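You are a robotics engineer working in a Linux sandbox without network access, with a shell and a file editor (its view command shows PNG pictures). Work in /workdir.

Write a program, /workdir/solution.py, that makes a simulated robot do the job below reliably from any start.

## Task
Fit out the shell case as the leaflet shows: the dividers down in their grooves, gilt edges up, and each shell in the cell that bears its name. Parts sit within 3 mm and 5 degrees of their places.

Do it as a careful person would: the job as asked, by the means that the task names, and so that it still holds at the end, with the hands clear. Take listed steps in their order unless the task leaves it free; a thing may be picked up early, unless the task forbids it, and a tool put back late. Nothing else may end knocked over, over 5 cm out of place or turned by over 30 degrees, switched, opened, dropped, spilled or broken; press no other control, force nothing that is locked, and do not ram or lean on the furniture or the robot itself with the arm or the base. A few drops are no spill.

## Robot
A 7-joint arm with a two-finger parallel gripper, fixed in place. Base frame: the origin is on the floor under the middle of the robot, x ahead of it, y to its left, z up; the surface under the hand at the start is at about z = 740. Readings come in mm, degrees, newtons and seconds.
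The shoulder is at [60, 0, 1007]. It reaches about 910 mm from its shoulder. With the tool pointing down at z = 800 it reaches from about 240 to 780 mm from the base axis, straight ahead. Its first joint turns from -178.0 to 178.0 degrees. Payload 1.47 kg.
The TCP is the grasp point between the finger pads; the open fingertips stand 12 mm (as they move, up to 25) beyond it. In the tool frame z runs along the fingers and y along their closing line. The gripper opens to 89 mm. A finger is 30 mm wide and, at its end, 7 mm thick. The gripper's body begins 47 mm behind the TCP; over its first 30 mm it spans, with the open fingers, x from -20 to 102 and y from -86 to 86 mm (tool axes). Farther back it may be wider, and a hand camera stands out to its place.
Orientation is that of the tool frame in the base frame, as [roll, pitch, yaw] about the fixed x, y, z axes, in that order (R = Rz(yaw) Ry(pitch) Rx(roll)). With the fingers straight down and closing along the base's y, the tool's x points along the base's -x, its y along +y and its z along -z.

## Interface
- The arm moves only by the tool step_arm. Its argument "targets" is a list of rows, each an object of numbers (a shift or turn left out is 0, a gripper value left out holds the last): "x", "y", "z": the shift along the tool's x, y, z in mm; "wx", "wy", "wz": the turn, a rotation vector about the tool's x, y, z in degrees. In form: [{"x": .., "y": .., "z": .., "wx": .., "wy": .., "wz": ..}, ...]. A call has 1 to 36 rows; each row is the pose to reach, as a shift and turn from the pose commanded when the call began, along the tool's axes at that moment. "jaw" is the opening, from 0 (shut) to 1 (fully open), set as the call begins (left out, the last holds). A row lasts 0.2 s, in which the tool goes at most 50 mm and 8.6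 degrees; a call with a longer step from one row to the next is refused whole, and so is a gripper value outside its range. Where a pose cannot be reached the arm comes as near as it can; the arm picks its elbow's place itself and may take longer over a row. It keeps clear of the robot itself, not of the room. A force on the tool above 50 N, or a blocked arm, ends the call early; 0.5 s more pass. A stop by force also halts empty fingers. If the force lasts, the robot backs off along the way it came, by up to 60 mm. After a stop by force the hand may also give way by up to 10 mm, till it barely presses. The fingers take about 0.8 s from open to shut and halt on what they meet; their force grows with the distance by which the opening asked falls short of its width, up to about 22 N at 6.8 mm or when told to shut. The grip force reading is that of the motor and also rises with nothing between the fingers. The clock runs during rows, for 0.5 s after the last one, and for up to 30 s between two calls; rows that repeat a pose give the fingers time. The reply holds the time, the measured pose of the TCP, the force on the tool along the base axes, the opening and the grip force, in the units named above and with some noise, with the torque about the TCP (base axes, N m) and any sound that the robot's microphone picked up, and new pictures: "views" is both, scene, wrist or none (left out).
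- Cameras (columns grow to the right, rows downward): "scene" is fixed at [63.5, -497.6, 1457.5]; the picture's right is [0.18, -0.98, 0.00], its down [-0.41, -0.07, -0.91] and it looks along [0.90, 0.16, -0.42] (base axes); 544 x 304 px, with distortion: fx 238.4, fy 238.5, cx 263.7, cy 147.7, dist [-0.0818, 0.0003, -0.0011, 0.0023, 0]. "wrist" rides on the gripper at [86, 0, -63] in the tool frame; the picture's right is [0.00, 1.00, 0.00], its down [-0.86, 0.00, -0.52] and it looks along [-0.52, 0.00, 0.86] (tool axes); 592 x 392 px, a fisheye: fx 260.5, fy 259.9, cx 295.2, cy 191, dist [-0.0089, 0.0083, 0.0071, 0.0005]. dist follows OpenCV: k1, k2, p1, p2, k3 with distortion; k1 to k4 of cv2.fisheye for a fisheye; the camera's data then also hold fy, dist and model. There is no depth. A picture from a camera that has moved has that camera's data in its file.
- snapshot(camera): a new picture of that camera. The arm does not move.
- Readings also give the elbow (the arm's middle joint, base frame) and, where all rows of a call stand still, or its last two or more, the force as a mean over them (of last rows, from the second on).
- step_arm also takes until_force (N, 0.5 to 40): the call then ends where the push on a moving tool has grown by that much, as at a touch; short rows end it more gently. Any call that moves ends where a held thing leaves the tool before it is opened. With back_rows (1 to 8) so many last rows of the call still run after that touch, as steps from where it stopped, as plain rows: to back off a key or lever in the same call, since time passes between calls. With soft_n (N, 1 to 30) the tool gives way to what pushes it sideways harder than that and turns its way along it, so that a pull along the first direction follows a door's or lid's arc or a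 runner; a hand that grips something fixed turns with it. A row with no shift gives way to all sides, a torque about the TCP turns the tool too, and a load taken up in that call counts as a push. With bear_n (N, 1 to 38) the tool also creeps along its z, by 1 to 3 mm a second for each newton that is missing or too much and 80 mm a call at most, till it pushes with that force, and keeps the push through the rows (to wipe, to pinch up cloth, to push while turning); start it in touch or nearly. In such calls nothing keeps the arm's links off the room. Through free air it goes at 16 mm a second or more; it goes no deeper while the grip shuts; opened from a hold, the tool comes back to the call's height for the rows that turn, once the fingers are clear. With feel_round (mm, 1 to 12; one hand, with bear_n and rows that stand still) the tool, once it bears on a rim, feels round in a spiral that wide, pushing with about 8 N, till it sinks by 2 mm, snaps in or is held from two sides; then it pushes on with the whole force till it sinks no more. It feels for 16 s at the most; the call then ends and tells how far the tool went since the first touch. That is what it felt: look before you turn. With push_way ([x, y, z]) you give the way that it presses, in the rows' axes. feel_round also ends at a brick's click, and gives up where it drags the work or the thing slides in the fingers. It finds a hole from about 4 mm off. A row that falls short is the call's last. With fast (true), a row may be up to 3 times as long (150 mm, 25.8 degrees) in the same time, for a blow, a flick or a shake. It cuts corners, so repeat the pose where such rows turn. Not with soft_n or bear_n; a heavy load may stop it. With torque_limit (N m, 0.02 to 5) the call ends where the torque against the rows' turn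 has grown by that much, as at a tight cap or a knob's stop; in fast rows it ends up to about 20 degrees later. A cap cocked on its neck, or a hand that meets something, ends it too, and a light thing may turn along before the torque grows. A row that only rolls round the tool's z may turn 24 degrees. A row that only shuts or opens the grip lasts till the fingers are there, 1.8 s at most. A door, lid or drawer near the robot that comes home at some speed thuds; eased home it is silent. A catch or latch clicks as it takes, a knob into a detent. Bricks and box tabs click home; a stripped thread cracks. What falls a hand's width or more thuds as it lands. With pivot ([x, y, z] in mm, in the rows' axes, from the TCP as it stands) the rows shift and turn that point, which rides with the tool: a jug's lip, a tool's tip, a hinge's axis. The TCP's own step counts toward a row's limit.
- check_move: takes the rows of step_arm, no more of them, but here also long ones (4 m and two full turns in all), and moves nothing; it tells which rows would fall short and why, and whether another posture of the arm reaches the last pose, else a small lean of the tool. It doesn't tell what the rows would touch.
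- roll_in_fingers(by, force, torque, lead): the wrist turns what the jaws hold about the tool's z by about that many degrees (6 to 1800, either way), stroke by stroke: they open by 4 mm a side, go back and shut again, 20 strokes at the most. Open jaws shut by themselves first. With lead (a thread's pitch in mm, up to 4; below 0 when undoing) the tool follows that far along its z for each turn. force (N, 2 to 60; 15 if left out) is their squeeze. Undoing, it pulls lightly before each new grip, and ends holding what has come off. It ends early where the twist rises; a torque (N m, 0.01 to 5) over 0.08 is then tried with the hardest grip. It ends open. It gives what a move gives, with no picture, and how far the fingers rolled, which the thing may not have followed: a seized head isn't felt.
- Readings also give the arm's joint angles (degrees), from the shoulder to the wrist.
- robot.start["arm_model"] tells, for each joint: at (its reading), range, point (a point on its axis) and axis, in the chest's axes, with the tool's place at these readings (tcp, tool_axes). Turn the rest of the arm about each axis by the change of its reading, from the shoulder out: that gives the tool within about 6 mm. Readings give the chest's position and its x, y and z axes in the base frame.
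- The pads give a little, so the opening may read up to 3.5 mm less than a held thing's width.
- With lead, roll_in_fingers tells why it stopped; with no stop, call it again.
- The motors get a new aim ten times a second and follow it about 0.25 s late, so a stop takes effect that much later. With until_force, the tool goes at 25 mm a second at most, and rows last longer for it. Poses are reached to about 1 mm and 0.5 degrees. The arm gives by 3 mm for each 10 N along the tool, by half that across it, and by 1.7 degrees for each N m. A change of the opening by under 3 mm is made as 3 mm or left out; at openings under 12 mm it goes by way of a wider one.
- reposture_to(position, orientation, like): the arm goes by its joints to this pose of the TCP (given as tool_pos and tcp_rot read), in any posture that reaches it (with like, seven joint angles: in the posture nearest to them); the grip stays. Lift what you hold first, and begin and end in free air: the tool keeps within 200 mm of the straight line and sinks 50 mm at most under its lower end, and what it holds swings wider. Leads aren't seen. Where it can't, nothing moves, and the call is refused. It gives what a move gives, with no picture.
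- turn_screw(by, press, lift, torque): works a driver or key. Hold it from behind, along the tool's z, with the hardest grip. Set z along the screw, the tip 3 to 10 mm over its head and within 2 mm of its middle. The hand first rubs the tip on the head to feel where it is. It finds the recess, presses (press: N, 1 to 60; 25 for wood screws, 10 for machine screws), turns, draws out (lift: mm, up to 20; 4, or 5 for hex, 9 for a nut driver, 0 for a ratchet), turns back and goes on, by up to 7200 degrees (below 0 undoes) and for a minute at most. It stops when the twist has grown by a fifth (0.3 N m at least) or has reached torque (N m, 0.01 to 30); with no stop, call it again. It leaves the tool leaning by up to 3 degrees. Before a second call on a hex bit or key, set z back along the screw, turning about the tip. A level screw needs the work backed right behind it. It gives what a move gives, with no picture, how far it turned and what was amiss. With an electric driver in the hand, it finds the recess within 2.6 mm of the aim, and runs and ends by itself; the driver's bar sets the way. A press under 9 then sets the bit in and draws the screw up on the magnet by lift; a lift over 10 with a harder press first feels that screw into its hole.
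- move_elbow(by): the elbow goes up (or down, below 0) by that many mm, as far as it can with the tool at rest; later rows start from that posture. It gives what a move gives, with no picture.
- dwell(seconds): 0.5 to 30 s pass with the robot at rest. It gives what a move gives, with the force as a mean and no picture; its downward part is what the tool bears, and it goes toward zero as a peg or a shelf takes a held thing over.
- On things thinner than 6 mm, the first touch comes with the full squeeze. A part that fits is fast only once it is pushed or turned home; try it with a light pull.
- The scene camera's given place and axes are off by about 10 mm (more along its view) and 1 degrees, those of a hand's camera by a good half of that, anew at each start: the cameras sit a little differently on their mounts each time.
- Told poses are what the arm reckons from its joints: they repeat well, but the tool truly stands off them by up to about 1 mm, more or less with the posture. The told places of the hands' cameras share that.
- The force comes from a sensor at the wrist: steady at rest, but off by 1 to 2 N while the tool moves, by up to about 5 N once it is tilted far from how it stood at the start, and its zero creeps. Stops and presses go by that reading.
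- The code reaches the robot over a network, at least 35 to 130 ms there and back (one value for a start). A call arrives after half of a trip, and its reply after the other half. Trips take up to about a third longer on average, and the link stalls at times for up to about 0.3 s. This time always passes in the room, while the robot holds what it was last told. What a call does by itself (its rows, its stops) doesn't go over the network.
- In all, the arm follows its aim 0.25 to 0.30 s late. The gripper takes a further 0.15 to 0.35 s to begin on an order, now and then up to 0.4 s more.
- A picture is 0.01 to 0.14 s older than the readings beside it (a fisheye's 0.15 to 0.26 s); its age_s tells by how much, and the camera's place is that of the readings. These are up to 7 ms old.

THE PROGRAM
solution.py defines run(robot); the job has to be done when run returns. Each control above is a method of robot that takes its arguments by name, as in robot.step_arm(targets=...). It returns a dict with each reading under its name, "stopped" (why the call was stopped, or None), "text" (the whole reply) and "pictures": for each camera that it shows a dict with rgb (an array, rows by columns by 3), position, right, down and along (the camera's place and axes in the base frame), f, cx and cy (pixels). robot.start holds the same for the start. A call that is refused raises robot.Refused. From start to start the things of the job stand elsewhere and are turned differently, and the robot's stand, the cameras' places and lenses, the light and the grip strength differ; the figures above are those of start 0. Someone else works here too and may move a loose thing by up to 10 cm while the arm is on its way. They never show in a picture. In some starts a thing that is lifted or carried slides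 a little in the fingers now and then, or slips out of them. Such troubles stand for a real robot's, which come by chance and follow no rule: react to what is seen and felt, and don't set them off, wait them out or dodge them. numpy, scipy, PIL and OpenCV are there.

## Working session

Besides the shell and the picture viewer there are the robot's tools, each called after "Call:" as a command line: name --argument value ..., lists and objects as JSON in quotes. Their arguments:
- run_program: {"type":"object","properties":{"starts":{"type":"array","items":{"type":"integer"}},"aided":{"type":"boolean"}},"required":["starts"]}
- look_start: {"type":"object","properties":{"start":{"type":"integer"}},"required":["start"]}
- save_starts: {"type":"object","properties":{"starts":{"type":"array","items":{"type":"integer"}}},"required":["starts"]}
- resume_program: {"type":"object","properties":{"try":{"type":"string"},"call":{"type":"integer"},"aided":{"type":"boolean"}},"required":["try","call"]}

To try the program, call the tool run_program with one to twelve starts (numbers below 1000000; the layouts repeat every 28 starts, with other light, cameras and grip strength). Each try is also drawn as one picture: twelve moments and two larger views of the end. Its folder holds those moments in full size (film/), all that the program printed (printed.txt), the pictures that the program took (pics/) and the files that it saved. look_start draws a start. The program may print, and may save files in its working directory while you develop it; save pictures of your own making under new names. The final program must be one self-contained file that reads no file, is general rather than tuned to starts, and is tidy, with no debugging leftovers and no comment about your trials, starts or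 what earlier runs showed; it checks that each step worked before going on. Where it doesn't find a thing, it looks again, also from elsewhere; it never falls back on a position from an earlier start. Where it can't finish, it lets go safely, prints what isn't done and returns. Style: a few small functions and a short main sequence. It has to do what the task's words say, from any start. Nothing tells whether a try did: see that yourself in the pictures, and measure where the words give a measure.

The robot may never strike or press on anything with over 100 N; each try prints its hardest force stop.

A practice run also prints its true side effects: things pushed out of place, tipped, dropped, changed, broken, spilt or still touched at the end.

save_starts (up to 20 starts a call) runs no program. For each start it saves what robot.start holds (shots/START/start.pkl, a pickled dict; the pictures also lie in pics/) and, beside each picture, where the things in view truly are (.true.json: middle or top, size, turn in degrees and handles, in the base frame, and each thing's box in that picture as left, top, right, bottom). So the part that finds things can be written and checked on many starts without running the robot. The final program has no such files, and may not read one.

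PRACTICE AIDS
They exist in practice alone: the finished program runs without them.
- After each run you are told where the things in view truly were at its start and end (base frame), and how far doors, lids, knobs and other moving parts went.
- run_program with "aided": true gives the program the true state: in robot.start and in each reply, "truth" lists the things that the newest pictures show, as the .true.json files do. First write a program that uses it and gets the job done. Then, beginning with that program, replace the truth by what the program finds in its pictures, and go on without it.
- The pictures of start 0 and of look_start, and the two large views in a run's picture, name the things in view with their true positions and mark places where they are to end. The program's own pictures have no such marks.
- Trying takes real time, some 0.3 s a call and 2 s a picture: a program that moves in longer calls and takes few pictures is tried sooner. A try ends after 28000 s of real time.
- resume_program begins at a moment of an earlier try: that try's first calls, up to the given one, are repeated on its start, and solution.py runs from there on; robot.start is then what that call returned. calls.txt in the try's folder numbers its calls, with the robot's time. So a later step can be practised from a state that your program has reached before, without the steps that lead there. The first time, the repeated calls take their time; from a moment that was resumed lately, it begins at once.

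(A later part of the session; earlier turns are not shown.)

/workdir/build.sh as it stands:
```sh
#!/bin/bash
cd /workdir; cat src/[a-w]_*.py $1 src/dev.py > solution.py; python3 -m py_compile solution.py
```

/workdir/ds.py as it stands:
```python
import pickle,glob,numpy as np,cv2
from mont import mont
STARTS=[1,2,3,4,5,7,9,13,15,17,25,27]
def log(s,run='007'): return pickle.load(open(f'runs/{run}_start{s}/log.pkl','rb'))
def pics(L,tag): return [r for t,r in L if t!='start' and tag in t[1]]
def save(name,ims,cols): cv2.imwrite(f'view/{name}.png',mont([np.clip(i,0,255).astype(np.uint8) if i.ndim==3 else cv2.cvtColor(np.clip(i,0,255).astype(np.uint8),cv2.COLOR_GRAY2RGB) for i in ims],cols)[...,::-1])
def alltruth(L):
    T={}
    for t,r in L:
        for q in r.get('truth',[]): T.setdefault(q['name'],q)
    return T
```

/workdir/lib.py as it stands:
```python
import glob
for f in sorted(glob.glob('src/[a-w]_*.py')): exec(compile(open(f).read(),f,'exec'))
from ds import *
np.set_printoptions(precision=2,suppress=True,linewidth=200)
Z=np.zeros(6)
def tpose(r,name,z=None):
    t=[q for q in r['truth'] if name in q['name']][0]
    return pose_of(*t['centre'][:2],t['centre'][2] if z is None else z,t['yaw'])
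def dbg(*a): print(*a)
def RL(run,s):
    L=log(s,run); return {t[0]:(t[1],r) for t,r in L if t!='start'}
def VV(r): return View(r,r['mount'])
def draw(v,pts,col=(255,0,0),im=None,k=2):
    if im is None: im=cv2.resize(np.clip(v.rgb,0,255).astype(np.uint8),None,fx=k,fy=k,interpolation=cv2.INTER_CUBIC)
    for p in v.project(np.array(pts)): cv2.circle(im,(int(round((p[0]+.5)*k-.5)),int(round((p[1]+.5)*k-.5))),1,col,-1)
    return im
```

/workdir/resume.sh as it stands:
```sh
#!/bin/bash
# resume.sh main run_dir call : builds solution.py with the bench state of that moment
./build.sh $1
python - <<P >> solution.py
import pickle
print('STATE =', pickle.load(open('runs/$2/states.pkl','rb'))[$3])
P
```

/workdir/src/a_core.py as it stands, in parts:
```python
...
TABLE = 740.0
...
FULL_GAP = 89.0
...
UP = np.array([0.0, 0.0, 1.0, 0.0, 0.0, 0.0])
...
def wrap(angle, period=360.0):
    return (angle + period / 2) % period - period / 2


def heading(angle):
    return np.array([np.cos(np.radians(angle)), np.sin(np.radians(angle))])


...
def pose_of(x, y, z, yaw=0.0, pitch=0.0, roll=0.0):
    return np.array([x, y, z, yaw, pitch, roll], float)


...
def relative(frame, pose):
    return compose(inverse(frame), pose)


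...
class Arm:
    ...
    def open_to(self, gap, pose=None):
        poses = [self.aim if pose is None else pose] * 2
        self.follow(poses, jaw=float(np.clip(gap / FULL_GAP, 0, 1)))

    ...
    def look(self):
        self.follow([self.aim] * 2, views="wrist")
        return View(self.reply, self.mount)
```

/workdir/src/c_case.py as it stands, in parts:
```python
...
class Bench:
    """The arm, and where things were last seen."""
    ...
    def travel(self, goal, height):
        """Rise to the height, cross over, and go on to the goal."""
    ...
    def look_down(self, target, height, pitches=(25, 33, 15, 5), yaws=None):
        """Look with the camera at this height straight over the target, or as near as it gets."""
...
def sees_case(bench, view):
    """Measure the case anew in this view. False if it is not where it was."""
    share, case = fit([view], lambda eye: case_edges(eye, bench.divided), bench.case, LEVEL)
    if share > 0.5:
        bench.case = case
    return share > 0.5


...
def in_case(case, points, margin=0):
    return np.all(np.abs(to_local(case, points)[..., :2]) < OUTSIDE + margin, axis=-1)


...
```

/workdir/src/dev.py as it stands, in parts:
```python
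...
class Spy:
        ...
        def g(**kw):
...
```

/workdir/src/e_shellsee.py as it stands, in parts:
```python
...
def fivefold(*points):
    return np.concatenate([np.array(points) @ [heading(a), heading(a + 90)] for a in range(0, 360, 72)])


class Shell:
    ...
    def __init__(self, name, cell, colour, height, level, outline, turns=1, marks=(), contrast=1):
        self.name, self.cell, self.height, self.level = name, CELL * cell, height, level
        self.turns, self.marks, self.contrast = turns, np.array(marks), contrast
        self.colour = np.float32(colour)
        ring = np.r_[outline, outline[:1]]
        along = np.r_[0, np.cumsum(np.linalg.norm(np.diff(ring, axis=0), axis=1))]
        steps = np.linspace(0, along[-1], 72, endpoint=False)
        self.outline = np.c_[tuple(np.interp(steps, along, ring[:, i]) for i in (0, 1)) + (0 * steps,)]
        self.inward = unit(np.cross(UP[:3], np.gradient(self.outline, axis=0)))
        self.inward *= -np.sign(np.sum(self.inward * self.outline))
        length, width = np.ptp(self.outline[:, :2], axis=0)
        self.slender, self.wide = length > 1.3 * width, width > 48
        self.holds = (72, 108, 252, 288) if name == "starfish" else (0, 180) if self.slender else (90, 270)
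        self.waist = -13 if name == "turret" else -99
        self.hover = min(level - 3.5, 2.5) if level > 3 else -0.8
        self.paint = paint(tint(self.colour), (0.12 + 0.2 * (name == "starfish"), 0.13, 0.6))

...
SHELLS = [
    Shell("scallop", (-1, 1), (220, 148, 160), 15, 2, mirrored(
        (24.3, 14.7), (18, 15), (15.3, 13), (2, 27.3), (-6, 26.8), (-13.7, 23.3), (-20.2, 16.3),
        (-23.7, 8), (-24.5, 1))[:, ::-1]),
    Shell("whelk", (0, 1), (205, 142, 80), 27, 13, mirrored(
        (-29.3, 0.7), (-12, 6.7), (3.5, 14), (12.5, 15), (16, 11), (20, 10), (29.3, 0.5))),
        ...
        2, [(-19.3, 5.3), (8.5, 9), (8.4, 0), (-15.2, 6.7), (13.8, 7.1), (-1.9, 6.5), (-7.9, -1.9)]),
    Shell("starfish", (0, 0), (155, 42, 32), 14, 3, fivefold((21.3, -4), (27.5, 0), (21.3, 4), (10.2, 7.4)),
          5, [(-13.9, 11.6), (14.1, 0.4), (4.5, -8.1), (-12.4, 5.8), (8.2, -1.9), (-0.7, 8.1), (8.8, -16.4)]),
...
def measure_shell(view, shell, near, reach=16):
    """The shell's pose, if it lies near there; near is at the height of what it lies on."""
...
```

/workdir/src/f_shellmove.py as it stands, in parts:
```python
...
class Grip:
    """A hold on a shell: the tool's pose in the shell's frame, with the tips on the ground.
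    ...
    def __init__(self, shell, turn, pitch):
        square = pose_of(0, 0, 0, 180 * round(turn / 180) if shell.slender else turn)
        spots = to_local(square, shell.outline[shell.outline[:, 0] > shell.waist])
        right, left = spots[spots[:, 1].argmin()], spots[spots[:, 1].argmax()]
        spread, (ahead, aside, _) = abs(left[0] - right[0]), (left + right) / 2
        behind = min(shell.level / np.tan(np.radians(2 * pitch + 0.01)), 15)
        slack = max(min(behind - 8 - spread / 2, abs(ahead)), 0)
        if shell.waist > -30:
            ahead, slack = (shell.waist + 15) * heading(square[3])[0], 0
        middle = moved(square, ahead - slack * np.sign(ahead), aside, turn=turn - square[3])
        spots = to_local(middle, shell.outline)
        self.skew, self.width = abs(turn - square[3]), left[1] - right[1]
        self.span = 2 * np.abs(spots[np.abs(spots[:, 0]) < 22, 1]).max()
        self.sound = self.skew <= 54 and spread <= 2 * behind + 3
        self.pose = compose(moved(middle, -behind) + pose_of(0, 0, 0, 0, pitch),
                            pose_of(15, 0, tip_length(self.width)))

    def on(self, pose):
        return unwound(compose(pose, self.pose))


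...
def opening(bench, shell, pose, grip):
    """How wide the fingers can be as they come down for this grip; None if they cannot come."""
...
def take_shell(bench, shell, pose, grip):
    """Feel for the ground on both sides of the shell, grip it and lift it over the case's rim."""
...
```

```bash
cd /workdir && for s in 0 1 2 3 5 6 8 10 11 12; do echo -n "S$s: "; grep -h "lower\|held" runs/018_start$s/dbg.txt | awk '/held/{printf " | h(%s %s %s)", $3,$4,$5} /lower/{printf " %s", $5}' | tr -d '[]'; echo; done; for s in 0 1 2 3 5 6 8 10 11 12; do echo -n "S$s: "; awk '/laid/{l=1} /OFF/{if(l){sub(/^[0-9]+ OFF /,""); sub(/moon snail/,"moon"); printf "%s; ", $0}; l=0}' runs/018_start$s/dbg.txt | sed 's/\[ */(/g; s/ *\]/)/g; s/  */ /g; s/\([a-z][a-z][a-z][a-z]\)[a-z]*/\1/g'; echo; done
```

```text
S0:  | h( 0.2 0.1) 0.7 | h(-0.4 0.2 -0.) -0.1 | h(the arm stopped) | h( 0.3 0.) -0.6 | h(-0.1 -0.1 -0.) -0.2
S1:  | h(-0.4 0.1 -0.) 0.5 | h(-0.5 -0.1 0.) -0.1 | h(-0.2 -0.1 -0.) 0.0 | h(-0.6 -0.1 -0.) 26.1 25.1 0.5
S2:  | h(-0.4 0. -0.) 0.7 | h( 0.1 0.1) -0.7 | h(-0.1 0.1 0.) -0.5 | h(-0.2 0.2 -0.) -0.3 | h(the arm stopped)
S3:  | h(-0. 0.4 -0.) 23.2 21.2 12.4 13.0 12.5 12.8 12.0 12.9 13.6 12.7 12.7 12.7 13.7 12.6 | h( 0. 0.4) 0.1 | h( 0.5 0.4) -0.2 | h( 0.2 0.5) 0.2 | h( 0.1 0.4) -0.5 | h( 0.1 0.4) 0.1
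S5:  | h( 0.4 0.4) 2.4 | h( 0.4 0.1) -0.5 | h(-0.4 0.6 -0.) 28.7 27.4 21.7 21.7 21.7 20.4 21.8 14.7 13.7 8.6 2.7 | h(-0.1 0.5 0.) -0.8 | h(the arm stopped)
S6:  | h( 0.5 0.1) -0.4 | h( 0.6 0.1) 0.4 | h(-1.3 -0.1 -0.) 30.3 30.5 28.8 28.0 25.9 25.0 25.3 23.0 22.4 21.2 21.9 22.2 21.7 12.8 | h(-2.7 0.1 0.) 28.4 28.5 28.2 28.4 28.6 27.9 28.3 27.7 28.0 27.8 27.8 27.8 28.0 27.9 | h(-0.7 -0.1 0.) 27.8 27.5 26.9 27.1 28.0 1.7 | h( 0.5 0.1) 0.0 | h(the arm stopped)
S8:  | h( 0.7 0.) -0.5 | h( 0.3 0.2) 27.4 13.0 12.5 12.8 12.3 12.7 12.2 13.3 13.1 13.0 12.9 13.0 14.0 12.9 | h( 0.6 0.1) -0.3 | h(-0.4 0.1 -0.) -0.7 | h(-0.5 0.1 0.) -0.4
S10:  | h( 0.3 -0.) 0.1 | h(-0.2 -0.1 0.) 0.1 | h( 0.1 -0.) -0.5 | h( 0.3 -0.1) -0.6
S11:  | h(-0.2 0.3 -0.) 0.9 | h( 0.2 0.3) 0.0 | h(-0.5 0.2 -0.) -0.3 | h(-0.6 0.2 -0.) 0.1
S12:  | h( 0.4 0.) -0.1 | h( 1.7 0.1) 32.2 32.3 32.7 32.5 32.7 32.1 32.6 32.1 32.6 32.6 33.0 33.2 33.0 32.1 | h(-0.6 0. -0.) -0.2 | h(-2.7 -0.8 -0.) 27.8 28.4 28.5 28.6 28.6 28.9 28.4 28.3 27.9 27.9 27.5 27.8 28.0 28.2 | h(-0.6 0.2 -0.) -0.4 | h(-1.2 -0.1 -0.) -0.1
S0: scal (0.2 1.6) 1.7; whel (-1.6 1.3) -0.1; cock (0.8 -0.3) -0.4; cowr (-0.5 3.4) 0.1; star (4.2 8.4) -6.5; moon (-0.2 -0.8) 2.0; turr (1.3 0.3) 0.1; urch (-0.4 -0.3) 0.4; oliv (-0.9 0.2) 0.8; 
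S1: scal (0.9 -0.) 2.9; whel (0.7 0.9) 0.3; cock (-0. 0.7) -0.8; moon (0. -0.1) -0.6; turr (1. 0.1) 1.3; urch (0.1 0.1) -0.0; oliv (-0.8 0.3) 0.1; 
S2: scal (0.1 1.2) 3.2; whel (0.2 0.6) 0.7; cock (0. -0.3) -1.0; star (8.6 -1.7) 100.4; moon (0.6 1.1) 2.0; turr (1.2 -1.2) 0.1; urch (0.6 0.2) 0.4; oliv (-0.9 0.4) 0.1; 
S3: scal (-0.3 1.3) 1.2; whel (1.2 1.9) -0.9; cock (-0.3 0.3) -0.5; cowr (1.3 3.8) -0.3; star (4.9 7.7) -6.2; moon (-0.4 0.9) -0.7; turr (0.2 0.) 0.4; urch (-0.3 0.3) -0.5; oliv (-0.5 0.8) 0.8; 
S5: scal (0.2 1.1) 2.7; whel (0.3 1.) -0.2; cock (-0. -0.6) -0.5; cowr (2.1 3.3) 1.0; star (8.4 -14.8) -5.2; moon (1. 0.5) -149.8; turr (0.8 0.3) -0.6; urch (-0.1 0.7) 1.1; oliv (0.5 -0.3) -0.2; 
S6: scal (0.4 1.4) 2.4; whel (0.3 1.5) -4.2; cock (-1.3 0.1) -0.6; cowr (0.1 2.3) -0.8; moon (-0.5 0.4) -0.7; turr (-2.7 -0.) 0.4; urch (-0.1 -0.2) -0.3; oliv (-1.2 -0.8) 0.1; 
S8: scal (-0.7 -0.5) 1.9; whel (-1.6 0.4) 3.1; cock (-0.2 -0.3) -0.9; cowr (0.9 3.2) 0.5; star (7.8 -17.) 139.7; moon (-0.7 -1.4) -1.2; turr (0.6 -0.5) 0.3; urch (-0.8 0.5) 0.2; oliv (0.2 -0.3) 0.2; 
S10: scal (0. 2.5) 0.1; whel (-0. 1.7) 0.4; cock (0.3 -0.3) -1.4; cowr (0.6 3.) 1.8; star (4.7 7.1) -6.5; moon (-1.6 0.2) -1.9; turr (-1.3 -0.) 1.0; oliv (2.1 1.1) 0.4; 
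S11: scal (-0.7 1.1) 1.5; whel (1. 1.3) 0.0; cock (0.3 1.3) -1.8; cowr (0.6 3.4) -0.6; star (13.7 -17.7) -150.7; moon (-0.7 -0.4) 0.4; turr (0.4 -0.) 0.0; urch (-1.2 0.1) 0.2; oliv (-0.6 0.2) 1.3; 
S12: scal (-1.8 -0.2) -0.2; whel (-0.1 2.8) -7.8; cowr (-0.7 2.5) 0.8; star (6.2 -17.3) -9.0; moon (-0.3 0.3) -2.4; turr (0.8 -0.5) 0.3; urch (-0.1 0.6) -0.2; oliv (-1.1 0.1) -0.8; cowr (0.8 -0.4) 1.2; 
```

```bash
cd /workdir && cat > cl.py <<'E'
import sys,re
run,a,b=sys.argv[1],int(sys.argv[2]),int(sys.argv[3])
for l in open(f'runs/{run}/calls_log.txt'):
    n=int(l.split()[0])
    if a<=n<=b:
        l=re.sub(r'(\w+>)+(\w+>\w+)',r'\2',l.strip()); l=l.replace(', ',' ').replace('stopped in row','st').replace("{}","").replace('until_force','uf')
        if len(sys.argv)<5: l=re.sub(r' j \[[^\]]*\]','',l)
        print(l[:200])
E
python cl.py 018_start3 55 76; python cl.py 018_start12 98 108
```

```text
55 87.3 look_down>look_from [356.2 296.9 959.9 45.0 0.2 0.0] e [-0.8 -0.1 -0.1 0.0] F [0.2 -0.1 0.1] [0.03 0.04 0.01] g 88.8 0.0 
56 89.2 look_from>straighten [356.4 296.6 959.5 44.9 0.2 0.3] e  F [0.4 0.0 0.0] [0.0 0.06 0.0] g 88.8 0.1 {'position': [356.2 296.9 959.9] 'orientation': [-180.0 -0.2 45.0] 'like': [44.99774976141039
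57 91.2 look_from>travel [616.3 299.2 888.6 28.6 25.0 -0.3] e [0.5 0.5 2.0 0.3] F [-0.5 0.5 -0.3] [-0.06 -0.07 -0.02] g 88.8 0.1 
58 92.2 look_from>look [615.9 298.8 888.1 28.7 25.1 -0.4] e [-0.0 -0.1 0.9 0.3] F [0.2 -0.1 -0.2] [0.0 0.03 0.01] g 88.8 0.0 
59 94.7 grip_divider>open_to [615.9 298.8 888.1 28.7 25.1 -0.4] e [-0.0 -0.1 0.9 0.3] F [0.4 -0.1 0.0] [0.0 0.06 0.03] g 50.1 0.0 {'jaw': 0.5617977528089888}
60 96.4 look_from>travel [670.6 467.0 851.4 -5.6 25.3 0.0] e [0.3 1.7 1.4 -0.2] F [0.3 0.5 0.3] [-0.03 0.07 -0.02] g 50.1 0.2 
61 97.2 look_from>travel [671.0 466.0 840.9 -5.5 25.4 0.0] e [0.7 0.7 0.9 -0.1] F [0.2 0.2 0.3] [-0.03 0.05 -0.01] g 50.1 0.0 
62 98.2 look_from>look [670.8 465.9 840.5 -5.5 25.3 0.0] e [0.3 0.4 0.3 -0.1] F [0.2 0.2 -0.2] [-0.04 0.01 -0.01] g 50.1 0.1 
63 99.9 grip_divider>open_to [670.8 465.9 840.5 -5.5 25.3 0.0] e [0.3 0.4 0.3 -0.1] F [-0.1 0.1 -0.2] [-0.03 -0.01 -0.01] g 28.0 0.0 {'jaw': 0.3146067415730337}
64 101.5 fetch_divider>grip_divider [671.2 466.4 811.5 -5.3 25.1 -0.2] e [0.4 0.4 1.5 0.2] F [0.1 -0.4 -0.2] [0.05 0.02 0.02] g 28.0 0.0 
65 104.9 fetch_divider>grip_divider [671.0 465.8 780.1 -5.4 25.1 -0.2] e [0.2 -0.2 0.1 0.1] F [-0.2 0.0 -0.3] [-0.01 -0.03 0.0] g 28.0 0.1 {'uf': 5}
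66 106.5 close_on>open_to [671.0 465.9 780.1 -5.3 25.2 -0.2] e [0.2 -0.1 0.1 0.2] F [-0.1 -0.1 -0.2] [0.01 -0.03 0.02] g 5.9 27.3 {'jaw': 0.0}
67 107.7 attempt>fit_divider [671.0 465.7 794.7 -5.3 25.1 -0.3] e [0.2 -0.3 -0.3 0.2] F [0.0 -0.3 -0.4] [0.03 -0.01 0.02] g 5.9 27.5 
68 108.9 attempt>fit_divider [670.6 465.7 829.9 -5.3 25.1 -0.3] e [-0.2 -0.3 -0.1 0.2] F [-0.1 -0.2 -0.3] [0.02 -0.01 0.0] g 5.9 27.1 
69 110.6 aim_divider>travel [591.3 366.6 855.3 19.6 12.5 -0.2] e [-0.3 0.6 0.6 0.2] F [-0.2 0.3 -0.6] [-0.03 -0.04 -0.01] g 5.9 27.1 
70 112.6 aim_divider>travel [433.0 165.8 854.7 69.4 12.3 -0.2] e [-0.2 -0.2 0.5 0.0] F [0.2 0.0 -0.3] [-0.01 0.04 0.01] g 5.9 27.1 
71 114.2 aim_divider>travel [354.5 65.8 829.9 94.3 24.9 0.1] e [0.5 -0.3 0.9 -0.0] F [0.6 -0.4 -0.5] [0.06 0.09 0.04] g 5.9 27.1 
72 115.1 aim_divider>travel [354.6 65.7 825.9 94.2 24.8 0.2] e [0.6 -0.4 0.9 -0.1] F [0.3 -0.1 -0.6] [0.04 0.05 0.02] g 5.9 27.6 
73 116.1 aim_divider>look [354.6 65.9 826.0 94.2 24.8 0.2] e [0.4 -0.0 0.8 -0.1] F [0.3 -0.1 -0.5] [0.03 0.05 0.02] g 5.9 26.8 
74 117.2 fit_divider>aim_divider [354.9 66.0 813.8 94.2 24.8 0.2] e [-0.0 -0.2 0.8 -0.1] F [0.1 0.1 -0.2] [-0.03 0.02 0.01] g 5.9 27.3 
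75 118.0 fit_divider>lower_divider [354.8 66.1 814.0 94.2 24.8 0.2] e [-0.1 -0.1 1.0 -0.1] F [0.0 0.0 -0.3] [0.0 0.01 0.01] g 5.9 27.4 
76 119.9 lower_divider>feel_down [354.4 66.3 803.2 94.3 24.4 -0.2] e [-0.5 0.1 18.2 0.0] F [0.1 -0.5 -0.1] [0.07 0.03 0.01] g 5.9 27.1 {'uf': 5} st 6: the force on the tool changed by as much a
98 156.0 aim_divider>travel [482.2 121.3 828.9 79.2 25.1 0.0] e [0.7 -0.7 -0.1 0.2] F [-0.1 -0.2 -0.4] [0.07 0.0 -0.02] g 6.1 25.7 
99 156.9 aim_divider>travel [481.6 121.4 825.0 79.1 25.0 0.0] e [0.1 -0.6 0.0 0.1] F [0.0 0.1 0.1] [0.0 0.02 -0.02] g 6.1 25.5 
100 157.9 aim_divider>look [481.7 121.4 825.1 79.1 25.0 0.0] e [0.2 -0.4 0.1 0.1] F [0.0 0.1 0.1] [0.01 0.01 -0.02] g 6.1 25.6 
101 159.2 fit_divider>aim_divider [482.1 119.9 813.6 79.1 25.2 -0.0] e [0.5 0.0 0.6 0.1] F [-0.5 0.8 2.0] [0.03 0.0 -0.03] g 6.1 25.2 
102 160.2 fit_divider>lower_divider [482.1 119.4 813.2 79.1 25.1 -0.0] e [0.5 -0.5 0.2 0.1] F [-0.1 -0.1 1.4] [0.02 -0.04 -0.05] g 6.1 25.3 
103 161.3 lower_divider>feel_down [481.8 119.2 812.2 79.1 25.0 0.0] e [0.2 -0.7 27.2 0.1] F [-0.6 0.0 1.7] [-0.04 0.01 -0.03] g 6.1 25.1 {'uf': 5} st 3: the force on the tool changed by as much a
104 162.2 fit_divider>lower_divider [481.9 119.2 814.1 79.1 25.0 0.0] e [0.3 -0.7 -0.1 0.1] F [-0.4 0.1 0.2] [0.01 -0.05 -0.04] g 6.1 25.0 
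105 163.0 fit_divider>lower_divider [482.2 119.2 813.3 79.1 25.0 0.0] e [0.6 -0.7 0.3 0.1] F [0.0 0.0 0.0] [0.03 0.0 -0.01] g 6.1 25.2 
106 164.1 lower_divider>feel_down [481.9 119.1 812.3 79.1 24.9 0.0] e [0.3 -0.8 27.3 0.1] F [0.0 0.1 0.7] [-0.02 -0.02 0.01] g 6.1 25.4 {'uf': 5} st 2: the force on the tool changed by as much a
107 165.0 fit_divider>lower_divider [481.2 119.9 814.0 79.2 25.0 -0.0] e [-0.4 0.0 -0.3 0.2] F [0.2 -0.3 0.3] [0.05 0.01 0.01] g 6.1 24.7 
108 165.9 fit_divider>lower_divider [481.5 120.0 813.2 79.1 25.0 0.0] e [0.6 -0.0 0.2 0.1] F [0.5 -0.3 0.2] [0.05 0.05 0.01] g 6.1 25.0 
```

```bash
cd /workdir && python cl.py 018_start3 77 86 | cut -c1-170; cat > t.py <<'E'
from lib import *
ims=[]
for s,k in ((12,100),(3,73),(6,None),(12,None)):
    L=RL('018',s)
    ks=[q for q,(st,r) in L.items() if st[-2]=='aim_divider']
    print(s,ks)
    if k is None: k=ks[3]
    v=VV(L[k][1]); ims.append(np.clip(v.rgb*1.2,0,255).astype(np.uint8))
save('jam',ims,2)
E
python t.py
```

```text
77 120.7 fit_divider>lower_divider [355.0 65.7 804.2 94.3 24.8 0.1] e [0.1 -0.5 -1.0 0.0] F [-0.2 -0.8 -0.3] [0.11 0.05 0.06] g 5.9 27.5 
78 121.5 fit_divider>lower_divider [355.0 65.6 804.2 94.3 24.9 0.1] e [0.1 -0.6 -1.0 0.0] F [-0.1 -0.7 -0.3] [0.13 0.06 0.06] g 5.9 26.9 
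79 122.8 lower_divider>feel_down [355.1 65.6 801.2 94.3 24.9 0.1] e [0.2 -0.6 16.2 0.0] F [0.3 -0.1 -0.1] [0.01 0.05 0.03] g 5.9 27.7 {'uf': 5} st 3: the force on the too
80 123.6 fit_divider>lower_divider [354.8 65.7 803.5 94.3 24.9 0.1] e [-0.1 -0.5 0.3 0.0] F [0.1 0.1 -0.4] [0.0 0.05 0.04] g 5.9 27.6 
81 124.4 fit_divider>lower_divider [354.9 65.6 803.3 94.3 24.9 0.1] e [0.8 -0.5 0.1 0.0] F [0.3 0.0 -0.4] [0.01 0.06 0.04] g 5.9 27.7 
82 126.3 lower_divider>feel_down [354.0 66.9 792.4 94.4 24.7 -0.2] e [-0.1 0.8 7.4 0.1] F [0.2 0.1 0.1] [0.05 0.06 0.01] g 5.9 27.5 {'uf': 5} st 6: the force on the tool 
83 127.1 fit_divider>lower_divider [354.8 65.8 794.1 94.5 24.6 -0.2] e [0.7 -0.3 -0.3 0.2] F [-0.2 -0.4 -0.6] [0.06 0.02 0.03] g 5.9 27.2 
84 127.9 fit_divider>lower_divider [355.1 66.5 793.8 94.6 24.6 -0.1] e [-0.6 0.3 -0.6 0.3] F [-0.9 -0.4 -0.5] [0.02 0.03 0.1] g 5.9 27.2 
85 129.0 lower_divider>feel_down [355.6 65.9 793.0 94.6 24.5 -0.2] e [-0.1 -0.3 8.0 0.3] F [-1.5 -0.1 0.9] [-0.07 -0.02 0.11] g 5.9 27.4 {'uf': 5} st 3: the force on the 
86 129.8 fit_divider>lower_divider [355.3 66.0 795.5 94.5 24.6 -0.2] e [-0.4 -0.2 0.5 0.2] F [-0.8 -0.2 0.2] [-0.03 0.03 0.09] g 5.9 27.6 
12 [57, 100, 176, 216, 291, 334]
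3 [73, 147, 190, 228, 254, 294]
6 [61, 104, 143, 215, 287, 345]
12 [57, 100, 176, 216, 291, 334]
```

View /workdir/view/jam.png

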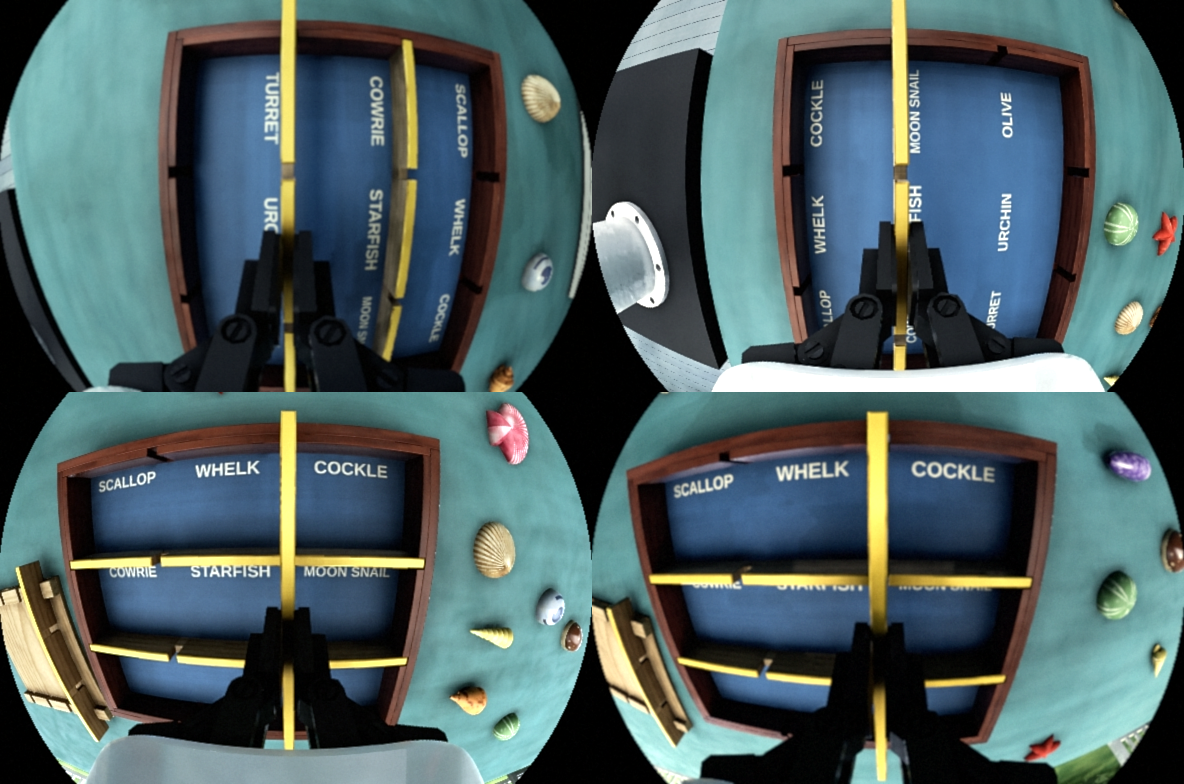

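```bash
cd /workdir
python cl.py 018_start10 494 498 j; python cl.py 018_start3 741 744 j; sed -n '/^4[89][0-9] \|^50[0-9] \|^53[0-9] /p' runs/018_start12/dbg.txt;  python cl.py 018_start12 500 505 j
```

```text
494 828.4 look_from>travel [391.0 241.8 867.4 46.7 9.1 0.1] e [-0.3 -0.1 -0.1 0.1] F [0.3 0.1 -0.6] [-0.03 0.06 -0.01] g 88.9 0.0 j [27 -8 8 146 5 33 -15] 
495 829.7 look_from>travel [321.6 147.1 872.3 63.6 11.3 -0.2] e [-0.6 -0.4 -0.2 0.5] F [0.2 -0.1 -0.4] [0.02 0.04 0.0] g 88.9 0.0 j [28 -33 -3 166 9 38 -44] 
496 831.0 look_from>travel [288.2 100.5 850.2 71.6 25.1 -0.1] e [0.6 0.1 0.2 0.2] F [0.5 0.2 -0.2] [-0.01 0.07 0.01] g 88.9 0.2 j [19 -50 -14 181 18 38 -76] 
497 831.9 look_from>travel [288.3 100.0 844.7 71.5 24.9 -0.1] e [0.7 -0.4 28.1 0.1] F [0.3 0.3 -0.4] [0.0 0.02 0.01] g 88.9 0.2 j [16 -48 -9 181 26 37 -81]   [('out of reach approached as far as the a
498 832.9 let_go>withdraw [288.2 100.0 844.6 71.5 24.9 -0.1] e [-0.1 0.0 -0.1 -0.0] F [0.5 0.1 -0.3] [0.01 0.05 0.02] g 88.9 0.2 j [16 -48 -9 181 26 37 -81] 
741 1119.5 look_from>travel [353.5 -20.3 875.3 29.2 13.3 0.1] e [-0.8 0.3 -0.7 0.2] F [-0.2 -1.3 -0.1] [0.18 -0.02 0.04] g 88.8 0.1 j [4 -38 -14 169 0 38 -37] 
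742 1122.5 look_from>travel [297.2 -35.9 848.9 37.5 32.9 -0.3] e [-1.0 -0.1 -1.1 0.3] F [-0.2 -1.2 -0.4] [0.16 -0.05 0.08] g 88.8 0.1 j [6 -96 -86 181 -69 67 -33] 
743 1123.8 look_from>travel [297.4 -35.7 826.6 37.6 32.9 -0.2] e [-0.8 0.1 16.3 0.4] F [0.1 -1.2 -0.4] [0.16 -0.03 0.1] g 88.8 0.1 j [3 -110 -103 181 -85 82 -32]   [('out of reach approached as far as
744 1124.6 let_go>withdraw [297.5 -36.2 826.8 37.6 32.9 -0.3] e [0.1 -0.5 0.2 -0.0] F [-0.2 -1.3 -0.2] [0.17 -0.04 0.09] g 88.8 0.1 j [3 -110 -103 181 -85 82 -32] 
481  see cockle 0.77 1.0 [729.5 196.3 740.  597.1]
488   took cockle turn 90.0 pitch 0 w 43.8 open 53.8 gap 42.9 ground -0.1 [0.4, 0.2, 2.6]
504 TROUBLE the cell of the cockle is out of reach
536 TROUBLE the cell of the cockle is out of reach
500 781.3 lay_in_cell>travel [561.6 28.3 811.7 -11.2 0.2 0.0] e [0.9 0.3 -0.8 0.1] F [-0.3 -0.3 -0.3] [0.04 -0.05 0.0] g 42.2 24.7 j [37 23 -35 120 19 42 1] 
501 782.3 lay_in_cell>look [561.2 28.1 811.9 -11.2 0.2 0.0] e [0.2 0.0 -0.3 0.1] F [-0.5 -0.2 -0.1] [0.03 -0.07 0.0] g 42.2 24.4 j [37 22 -35 120 19 42 1] 
502 783.3 look_from>travel [560.9 27.5 850.5 -11.2 0.3 0.0] e [-0.1 -0.6 0.5 0.1] F [-0.3 0.2 0.0] [-0.01 -0.05 0.0] g 42.2 23.8 j [38 18 -37 119 14 47 4] 
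503 785.2 look_from>travel [447.8 102.6 886.7 14.7 14.9 0.1] e [-0.5 -0.4 -0.2 -0.2] F [-0.6 -0.1 -0.1] [0.05 -0.09 -0.01] g 42.2 23.9 j [44 -17 -31 152 -17 29 13] 
504 786.2 look_from>look [448.3 102.5 886.6 14.7 14.8 0.1] e [0.2 -0.4 -0.2 -0.1] F [-0.5 0.0 0.0] [0.04 -0.08 -0.02] g 42.2 24.3 j [44 -17 -31 152 -17 29 13] 
505 788.7 let_go>travel [729.4 196.4 850.5 -32.9 -0.1 -0.2] e [-0.1 0.1 0.5 0.0] F [-0.6 0.3 0.7] [-0.02 -0.11 -0.01] g 34.9 0.1 j [29 59 -26 51 23 75 40]  st 8: the held thing left the tool; the comm
```

```bash
cd /workdir && grep "cowrie" runs/018_start1/dbg.txt | head -5; grep -n "moon" runs/018_start5/dbg.txt | head -8;  grep -h "took star" -A1 runs/018_start*/dbg.txt | grep -v "^--" | paste - - | awk '{print $5,$7,$13,$15, "|", $0}' | sed 's/|.*drop/ drop/' | cut -c1-90; cat > t.py <<'E'
from lib import *
ims=[]
for s in (0,1,3,5,8,10,11,12):
    L=RL('018',s)
    n=[int(l.split()[0]) for l in open(f'runs/018_start{s}/dbg.txt') if 'took starfish' in l][0]
    k=min(q for q in L if q>n)
    v=VV(L[k][1]); ims.append(cv2.resize(np.clip(v.rgb*1.2,0,255).astype(np.uint8)[150:330,195:395],None,fx=1.6,fy=1.6,interpolation=cv2.INTER_CUBIC))
save('star',ims,4)
E
python t.py
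```

```text
315  see cowrie 0.37 1.0 [315.8 -18.8 740.  434.4]
322   took cowrie turn 0.0 pitch 0 w 30.5 open 40.5 gap 31.6 ground -0.1 [0.2, -0.1, 0.3]
339  see cowrie 0.28 0.58 [647.4 147.9 746.7 530.8]
361  see cowrie 0.31 0.0 [468.3 274.6 740.  544.8]
383  see cowrie 0.32 0.0 [467.8 275.2 740.  548.3]
98:550  see moon snail 0.63 0.88 [554.4  23.1 740.  437.2]
99:557   took moon snail turn 270.0 pitch 0 w 39.8 open 49.8 gap 39.3 ground -0.2 [-0.2, 0.0, 0.3]
101:565  see moon snail 0.02 0.0 [ 558.6   37.2  740.  1014.2]
102:587  see moon snail 0.78 1.0 [460.1 117.9 740.  199.6]
103:587  restage moon snail
104:600   took moon snail turn 36.0 pitch 0 w 39.7 open 49.7 gap 38.9 ground -0.1 [-0.4, 0.2, 0.6]
105:611  see moon snail 0.72 1.0 [532.7  85.8 740.  916.4]
106:618   took moon snail turn 90.0 pitch 0 w 39.8 open 49.8 gap 38.3 ground -0.1 [-0.3, 0.1, 0.3]
72.0 0 54.0 0.0  drop 27.5 met -0.3 [0.3, -0.5, 0.1] 54.0
288.0 0 54.0 0.3  drop 27.5 met 0.0 [0.1, 0.0, -0.4] 54.0
252.0 0 54.1 0.1  drop 27.5 met -0.6 [0.2, -0.3, -0.3] 54.1
108.0 0 54.0 -0.4  drop 27.5 met -0.2 [-0.4, -0.5, -0.2] 53.3
108.0 0 54.1 -0.2  drop 27.5 met 0.7 [-0.7, 0.0, 0.0] 54.1
252.0 0 54.1 -0.1  drop 27.5 met -0.7 [-0.7, 0.1, -0.9] 54.1
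252.0 0 54.0 -0.1  drop 27.5 met -0.5 [-0.1, -0.9, -0.5] 54.0
108.0 0 54.1 -0.0  drop 27.5 met -0.5 [-0.5, -0.1, 0.1] 54.1
252.0 10 54.0 0.1 | 605   took starfish turn 252.0 pitch 10 w 51.1 open 61.1 gap 54.0 grou
108.0 0 54.0 0.1  drop 27.5 met -0.7 [0.1, -0.3, 0.0] 54.0
```

View /workdir/view/star.png

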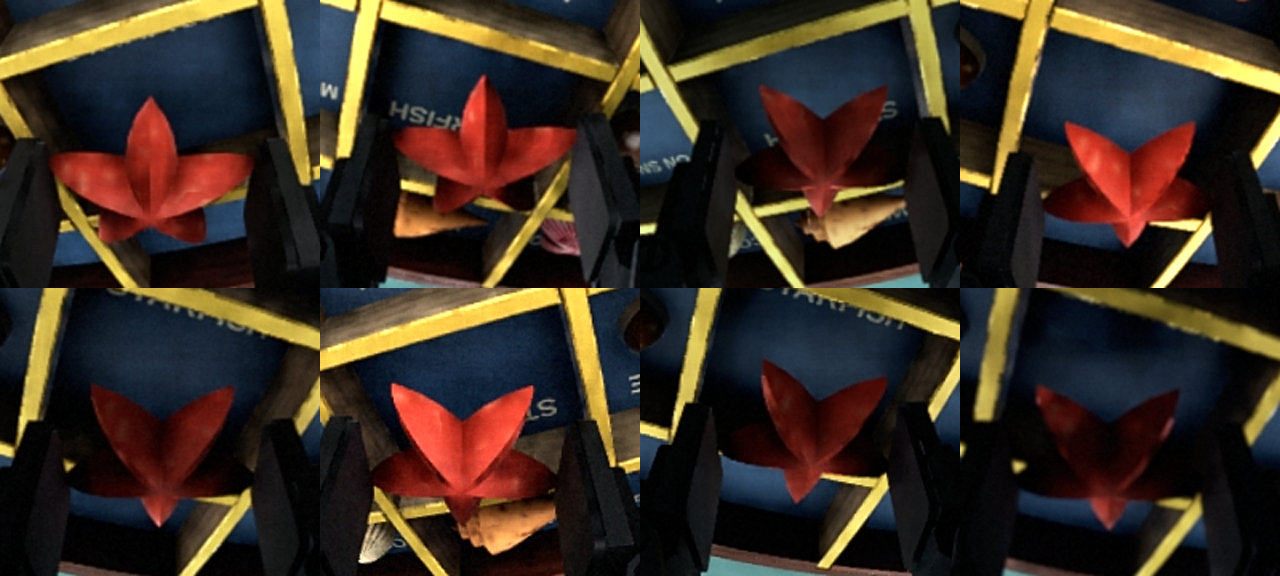

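```bash
cd /workdir && cat > draws.py <<'E'
import sys,re,glob,collections
out=collections.defaultdict(list)
for f in sorted(glob.glob(f'runs/{sys.argv[1]}_start*/dbg.txt')):
    s=f.split('start')[1].split('/')[0]; last=None; act=None
    for l in open(f):
        m=re.match(r'(\d+) OFF ([a-z ]+) \[ *(\S+) +(\S+) *\] (\S+)',l)
        if m:
            o=tuple(float(x) for x in m.groups()[2:])
            if act and last and last[0]==m[2]: out[m[2]].append(f"S{s}@{m[1]} {last[1]}>{o} {act}".replace(', ',' '))
            last=(m[2],o); act=None
        m=re.match(r'\d+ +draw turn (\S+) gap (\S+) \S+ h (\S+) .*?\] (\S+) (\S+)',l)
        if m: act=f't{m[1]} g{float(m[2]):.0f} h{float(m[3]):.0f} f{float(m[5]):.0f}'
        if 'draw blocked' in l: act='blocked'
for k in out:
    if len(sys.argv)<3 or k.split()[0] in sys.argv[2:]: print(k,len(out[k])); print('  '+'\n  '.join(out[k][:22]))
E
python draws.py 018 scallop whelk cockle cowrie moon turret urchin olive
```

```text
cowrie 20
  S0@411 (-0.5 3.4 0.1)>(-0.2 0.9 -0.3) t0 g24 h11 f19
  S10@358 (0.6 3.0 1.8)>(-1.2 0.4 -18.6) t0 g24 h11 f14
  S10@371 (-1.2 0.4 -18.6)>(3.1 1.7 0.3) t0 g22 h13 f16
  S10@384 (3.1 1.7 0.3)>(0.6 0.9 -1.8) t-180 g24 h11 f16
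  S11@358 (0.6 3.4 -0.6)>(-0.9 2.2 5.0) t0 g24 h11 f16
  S11@371 (-0.9 2.2 5.0)>(2.7 0.5 0.3) t0 g24 h10 f16
  S11@384 (2.7 0.5 0.3)>(1.9 2.8 -3.3) t0 g24 h10 f16
  S11@397 (1.9 2.8 -3.3)>(1.2 -2.2 -0.3) t0 g24 h10 f16
  S11@656 (1.4 -2.3 0.3)>(0.8 -1.4 -0.9) t0 g20 h16 f1
  S12@577 (-0.7 2.5 0.8)>(-1.1 -0.8 -10.8) t0 g24 h11 f16
  S12@590 (-1.1 -0.8 -10.8)>(-1.3 -0.9 -10.1) t0 g20 h16 f1
  S12@603 (-1.3 -0.9 -10.1)>(0.6 -0.5 1.7) t0 g20 h15 f20
  S3@472 (1.3 3.8 -0.3)>(0.3 0.7 -0.1) t0 g24 h11 f16
  S5@391 (2.1 3.3 1.0)>(0.2 0.7 -0.3) t0 g24 h12 f18
  S6@541 (0.1 2.3 -0.8)>(2.2 1.7 -4.3) t0 g24 h10 f17
  S6@554 (2.2 1.7 -4.3)>(-1.4 -2.7 -7.1) t0 g24 h10 f16
  S6@567 (-1.4 -2.7 -7.1)>(-1.0 -1.7 -6.7) t0 g18 h17 f0
  S6@580 (-1.0 -1.7 -6.7)>(-0.7 -1.3 -5.9) t0 g20 h17 f0
  S6@593 (-0.7 -1.3 -5.9)>(-0.7 -0.5 -1.7) t0 g20 h15 f15
  S8@438 (0.9 3.2 0.5)>(0.8 -1.2 -1.5) t0 g24 h12 f18
scallop 8
  S1@765 (1.0 0.1 2.9)>(0.8 -0.2 2.3) t90 g41 h9 f1
  S10@261 (0.0 2.5 0.1)>(-1.7 1.4 -1.3) t126 g40 h7 f0
  S10@581 (-1.7 1.3 -1.1)>(0.6 -0.2 -3.8) t54 g43 h7 f1
  S10@594 (0.6 -0.2 -3.8)>(-0.6 0.8 -3.2) t90 g42 h8 f1
  S10@683 (-0.6 0.7 -3.2)>(0.5 -1.2 -5.0) t54 g43 h7 f4
  S10@696 (0.5 -1.2 -5.0)>(0.1 0.7 -0.9) t72 g42 h8 f0
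  S2@256 (0.1 1.2 3.2)>(0.3 1.0 0.0) t126 g42 h6 f0
  S5@1150 (0.1 1.1 2.7)>(-0.2 0.5 1.1) t126 g42 h6 f3
olive 1
  S10@545 (2.1 1.1 0.4)>(0.1 -0.2 0.1) t0 g23 h-1 f18
whelk 11
  S10@714 (-0.3 2.0 0.3)>(0.5 1.0 -1.5) t0 g24 h19 f6
  S12@437 (-0.1 2.8 -7.8)>(-0.3 3.7 -8.4) t0 g24 h19 f9
  S12@450 (-0.3 3.7 -8.4)>(-0.7 3.4 -7.9) t0 g24 h18 f0
  S12@463 (-0.7 3.4 -7.9)>(-1.4 2.5 -5.2) t0 g24 h19 f5
  S12@476 (-1.4 2.5 -5.2)>(-0.3 0.6 -1.5) t0 g24 h19 f7
  S3@401 (1.2 1.9 -0.9)>(1.3 0.5 -1.1) t0 g24 h18 f6
  S6@449 (0.3 1.5 -4.2)>(-0.0 0.5 -3.6) t0 g24 h19 f1
  S6@462 (-0.0 0.5 -3.6)>(-1.3 1.5 -3.5) t0 g24 h19 f0
  S6@840 (-1.1 1.8 -3.5)>(-2.0 0.6 -4.3) t0 g24 h19 f0
  S6@853 (-2.0 0.6 -4.3)>(-1.5 0.1 -2.4) t0 g24 h19 f2
  S8@367 (-1.6 0.4 3.1)>(-1.6 1.4 0.3) t0 g24 h18 f4
moon snail 4
  S5@646 (1.0 0.5 -149.8)>(0.3 -0.4 -66.1) t36 g41 h-1 f19
  S5@660 (0.3 -0.4 -66.1)>(2.0 0.0 30.2) t144 g41 h-1 f19
  S5@673 (2.0 0.0 30.2)>(2.3 0.2 120.9) t72 g38 h11 f0
  S5@687 (2.3 0.2 120.9)>(7.6 -3.5 21.3) t0 g38 h-1 f18
turret 1
  S6@745 (-2.7 -0.0 0.4)>(-0.7 -0.7 0.2) t180 g23 h-1 f16
```

```bash
cd /workdir && grep -n "starfish" runs/018_start0/dbg.txt | head -3; cat > src/x_drop.py <<'E'

def see(bench, shell, near):
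    bench.arm.open_to(FULL_GAP)
    view = bench.look_down(near, 170)
    if in_case(bench.case, near[:3]): sees_case(bench, view)
    return measure_shell(view, shell, near)[2]

def offs(a, b):
    o = relative(a, b); o[3] = wrap(o[3]); return o[[0, 1, 3]]

def run(robot):
    bench = Bench(robot); arm = bench.arm
    S = {s.name.split()[0]: s for s in SHELLS}
    shell = S['starfish']
    pose = see(bench, shell, bench.shells[shell])
    spot = pose_of(560, 0, TABLE)
    for i, wide in enumerate((25, 25, 25, 25, 25, 25, 8, 8, 35, 35)):
        grips = [Grip(shell, t, 0) for t in np.roll(shell.holds, i)]
        grip = next(g for g in grips if opening(bench, shell, pose, g))
        take_shell(bench, shell, pose, grip)
        goal = pose_of(*spot[:3], pose[3] - wrap(grip.on(pose)[3]) * 0.5)
        bench.travel(grip.on(goal) + 27.5 * UP, 0)
        arm.open_to(arm.gap + wide)
        pose = see(bench, shell, goal)
        dbg('drop', wide, grip.pose[3], offs(goal, pose))
E
./resume.sh src/x_drop.py 018_start0 411
```

```text
46:418  see starfish 0.59 0.97 [689.6 241.8 740.  287.7]
47:425   took starfish turn 72.0 pitch 0 w 51.1 open 61.1 gap 54.0 ground 0.0 [0.6, -0.5, 1.2]
49:439  see starfish 0.47 0.94 [441.9 206.2 746.7 807. ]
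```

Call:
resume_program --try "018_start0" --call 411

```text
start 0: the program ran to its end; ended at 885 s after 160 calls; force stops 0; side effects: none; picture: runs/019_start0/film.png
truly, at the start (base frame, mm): shell case middle [447.0, 204.0, 757.0], turned 93.0 degrees; long divider middle [521.0, 558.0, 760.0], turned -1.0 degrees; long divider middle [520.0, 510.0, 760.0], turned -1.0 degrees; short divider middle [520.0, 462.0, 760.0], turned -1.0 degrees; short divider middle [519.0, 414.0, 760.0], turned -1.0 degrees; small scallop shell middle [843.0, -110.0, 747.0], turned -37.0 degrees; small whelk shell middle [611.0, -14.0, 753.0], turned 163.0 degrees; small cockle shell middle [741.0, 58.0, 750.0], turned 2.0 degrees; small cowrie shell middle [509.0, -132.0, 750.0], turned -141.0 degrees; small red starfish middle [691.0, 239.0, 747.0], turned -73.0 degrees; small moon snail shell middle [670.0, -237.0, 750.0], turned 87.0 degrees; small turret shell middle [395.0, -1.0, 749.0], turned 177.0 degrees; small urchin shell middle [503.0, -210.0, 751.0], turned -119.0 degrees; small olive shell middle [399.0, -79.0, 750.0], turned 17.0 degrees; divider block middle [520.0, 486.0, 747.0], turned -1.0 degrees
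truly, at the end (base frame, mm): shell case middle [447.0, 205.0, 757.0], turned 93.0 degrees; long divider middle [413.0, 202.0, 760.0], turned 93.0 degrees; long divider middle [481.0, 206.0, 760.0], turned 93.0 degrees; short divider middle [445.0, 245.0, 760.0], turned -177.0 degrees; short divider middle [450.0, 164.0, 760.0], turned 3.0 degrees; small scallop shell middle [386.0, 120.0, 753.0], turned 95.0 degrees; small whelk shell middle [381.0, 200.0, 759.0], turned 93.0 degrees; small cockle shell middle [378.0, 283.0, 756.0], turned 93.0 degrees; small cowrie shell middle [455.0, 124.0, 756.0], turned 93.0 degrees; small red starfish middle [577.0, 3.0, 747.0], turned 56.0 degrees; small moon snail shell middle [670.0, -237.0, 750.0], turned 87.0 degrees; small turret shell middle [395.0, -1.0, 749.0], turned 177.0 degrees; small urchin shell middle [503.0, -210.0, 751.0], turned -119.0 degrees; small olive shell middle [399.0, -79.0, 750.0], turned 17.0 degrees
```

```bash
cd /workdir && grep -v took runs/019_start0/dbg.txt; grep took runs/019_start0/dbg.txt | head -3
```

```text
22 drop 25 72.0 [ 6.1 20.4 -3.1]
38 drop 25 288.0 [  7.2 -23.9  -0.7]
53 drop 25 252.0 [1.1 5.5 0.4]
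69 drop 25 108.0 [  8.2 -26.9  -6.5]
84 drop 25 72.0 [ 5.2 30.1 -1.5]
99 drop 25 288.0 [  4.5 -15.6  -0.1]
114 drop 8 252.0 [ 6.7 18.8  3.2]
129 drop 8 252.0 [ 4.5  9.9 -0.4]
145 drop 35 72.0 [ 3.3 13.9 44.4]
160 drop 35 288.0 [  7.6 -12.8  -4.8]
14   took starfish turn 72.0 pitch 0 w 51.1 open 61.1 gap 54.0 ground -0.1 [0.6, -0.6, 1.5]
30   took starfish turn 288.0 pitch 0 w 52.0 open 62.0 gap 54.0 ground -0.1 [0.7, -1.1, 1.8]
45   took starfish turn 252.0 pitch 0 w 51.1 open 61.1 gap 54.0 ground 0.1 [0.0, -0.8, 1.5]
```

```bash
cd /workdir && python - <<'E'
p='src/e_shellsee.py'; s=open(p).read()
s=s.replace("steps = np.linspace(0, along[-1], 72, endpoint=False)","steps = np.linspace(0, along[-1], 80, endpoint=False)")
s=s.replace("fivefold((21.3, -4), (27.5, 0), (21.3, 4), (10.2, 7.4))","fivefold((27.5, 0), (21.3, 4), (10.2, 7.4), (10.4, 19))")
s=s.replace('''(72, 108, 252, 288) if name == "starfish" else (0, 180) if self.slender else (90, 270)''','''(0, 180) if self.slender else (90, 270)''')
open(p,'w').write(s)
p='src/f_shellmove.py'; s=open(p).read()
s=s.replace("right, left = spots[spots[:, 1].argmin()], spots[spots[:, 1].argmax()]","right, left = (spots[side > side.max() - 0.2].mean(axis=0) for side in (-spots[:, 1], spots[:, 1]))")
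open(p,'w').write(s)
p='src/x_drop.py'; s=open(p).read()
s=s.replace("(25, 25, 25, 25, 25, 25, 8, 8, 35, 35)","(2.5, 2.5, 2.5, 2.5, 5, 5, 5, 5, 25, 25, 25, 25)").replace("27.5 * UP","19.5 * UP").replace("dbg('drop', wide, grip.pose[3],","dbg('drop', wide, grip.pose[3], g,").replace("        arm.open_to(arm.gap + wide)","        g = arm.gap; arm.look(); arm.open_to(arm.gap + wide)")
open(p,'w').write(s)
E
python -c "
from lib import *
s=SHELLS[4]; print(21.3*heading(72)-4*heading(162)); g=Grip(s,90,0); print(g.pose,g.width,g.span)"; ./resume.sh src/x_drop.py 018_start0 411
```

```text
[10.39 19.02]
[ 2.63  0.   22.96 90.   -0.    0.  ] 49.74796734531105 49.74796734531106
```

Call:
resume_program --try "018_start0" --call 411

```text
start 0: the program ran to its end; ended at 896 s after 199 calls; force stops 0; side effects: none; picture: runs/020_start0/film.png
truly, at the start (base frame, mm): shell case middle [447.0, 204.0, 757.0], turned 93.0 degrees; long divider middle [521.0, 558.0, 760.0], turned -1.0 degrees; long divider middle [520.0, 510.0, 760.0], turned -1.0 degrees; short divider middle [520.0, 462.0, 760.0], turned -1.0 degrees; short divider middle [519.0, 414.0, 760.0], turned -1.0 degrees; small scallop shell middle [843.0, -110.0, 747.0], turned -37.0 degrees; small whelk shell middle [611.0, -14.0, 753.0], turned 163.0 degrees; small cockle shell middle [741.0, 58.0, 750.0], turned 2.0 degrees; small cowrie shell middle [509.0, -132.0, 750.0], turned -141.0 degrees; small red starfish middle [691.0, 239.0, 747.0], turned -73.0 degrees; small moon snail shell middle [670.0, -237.0, 750.0], turned 87.0 degrees; small turret shell middle [395.0, -1.0, 749.0], turned 177.0 degrees; small urchin shell middle [503.0, -210.0, 751.0], turned -119.0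 degrees; small olive shell middle [399.0, -79.0, 750.0], turned 17.0 degrees; divider block middle [520.0, 486.0, 747.0], turned -1.0 degrees
truly, at the end (base frame, mm): shell case middle [447.0, 205.0, 757.0], turned 93.0 degrees; long divider middle [413.0, 202.0, 760.0], turned 93.0 degrees; long divider middle [481.0, 206.0, 760.0], turned 93.0 degrees; short divider middle [445.0, 245.0, 760.0], turned -177.0 degrees; short divider middle [450.0, 164.0, 760.0], turned 3.0 degrees; small scallop shell middle [386.0, 120.0, 753.0], turned 95.0 degrees; small whelk shell middle [381.0, 200.0, 759.0], turned 93.0 degrees; small cockle shell middle [378.0, 283.0, 756.0], turned 93.0 degrees; small cowrie shell middle [455.0, 124.0, 756.0], turned 93.0 degrees; small red starfish middle [560.0, 4.0, 747.0], turned -87.0 degrees; small moon snail shell middle [670.0, -237.0, 750.0], turned 87.0 degrees; small turret shell middle [395.0, -1.0, 749.0], turned 177.0 degrees; small urchin shell middle [503.0, -210.0, 751.0], turned -119.0 degrees; small olive shell middle [399.0, -79.0, 750.0], turned 17.0 degrees
```

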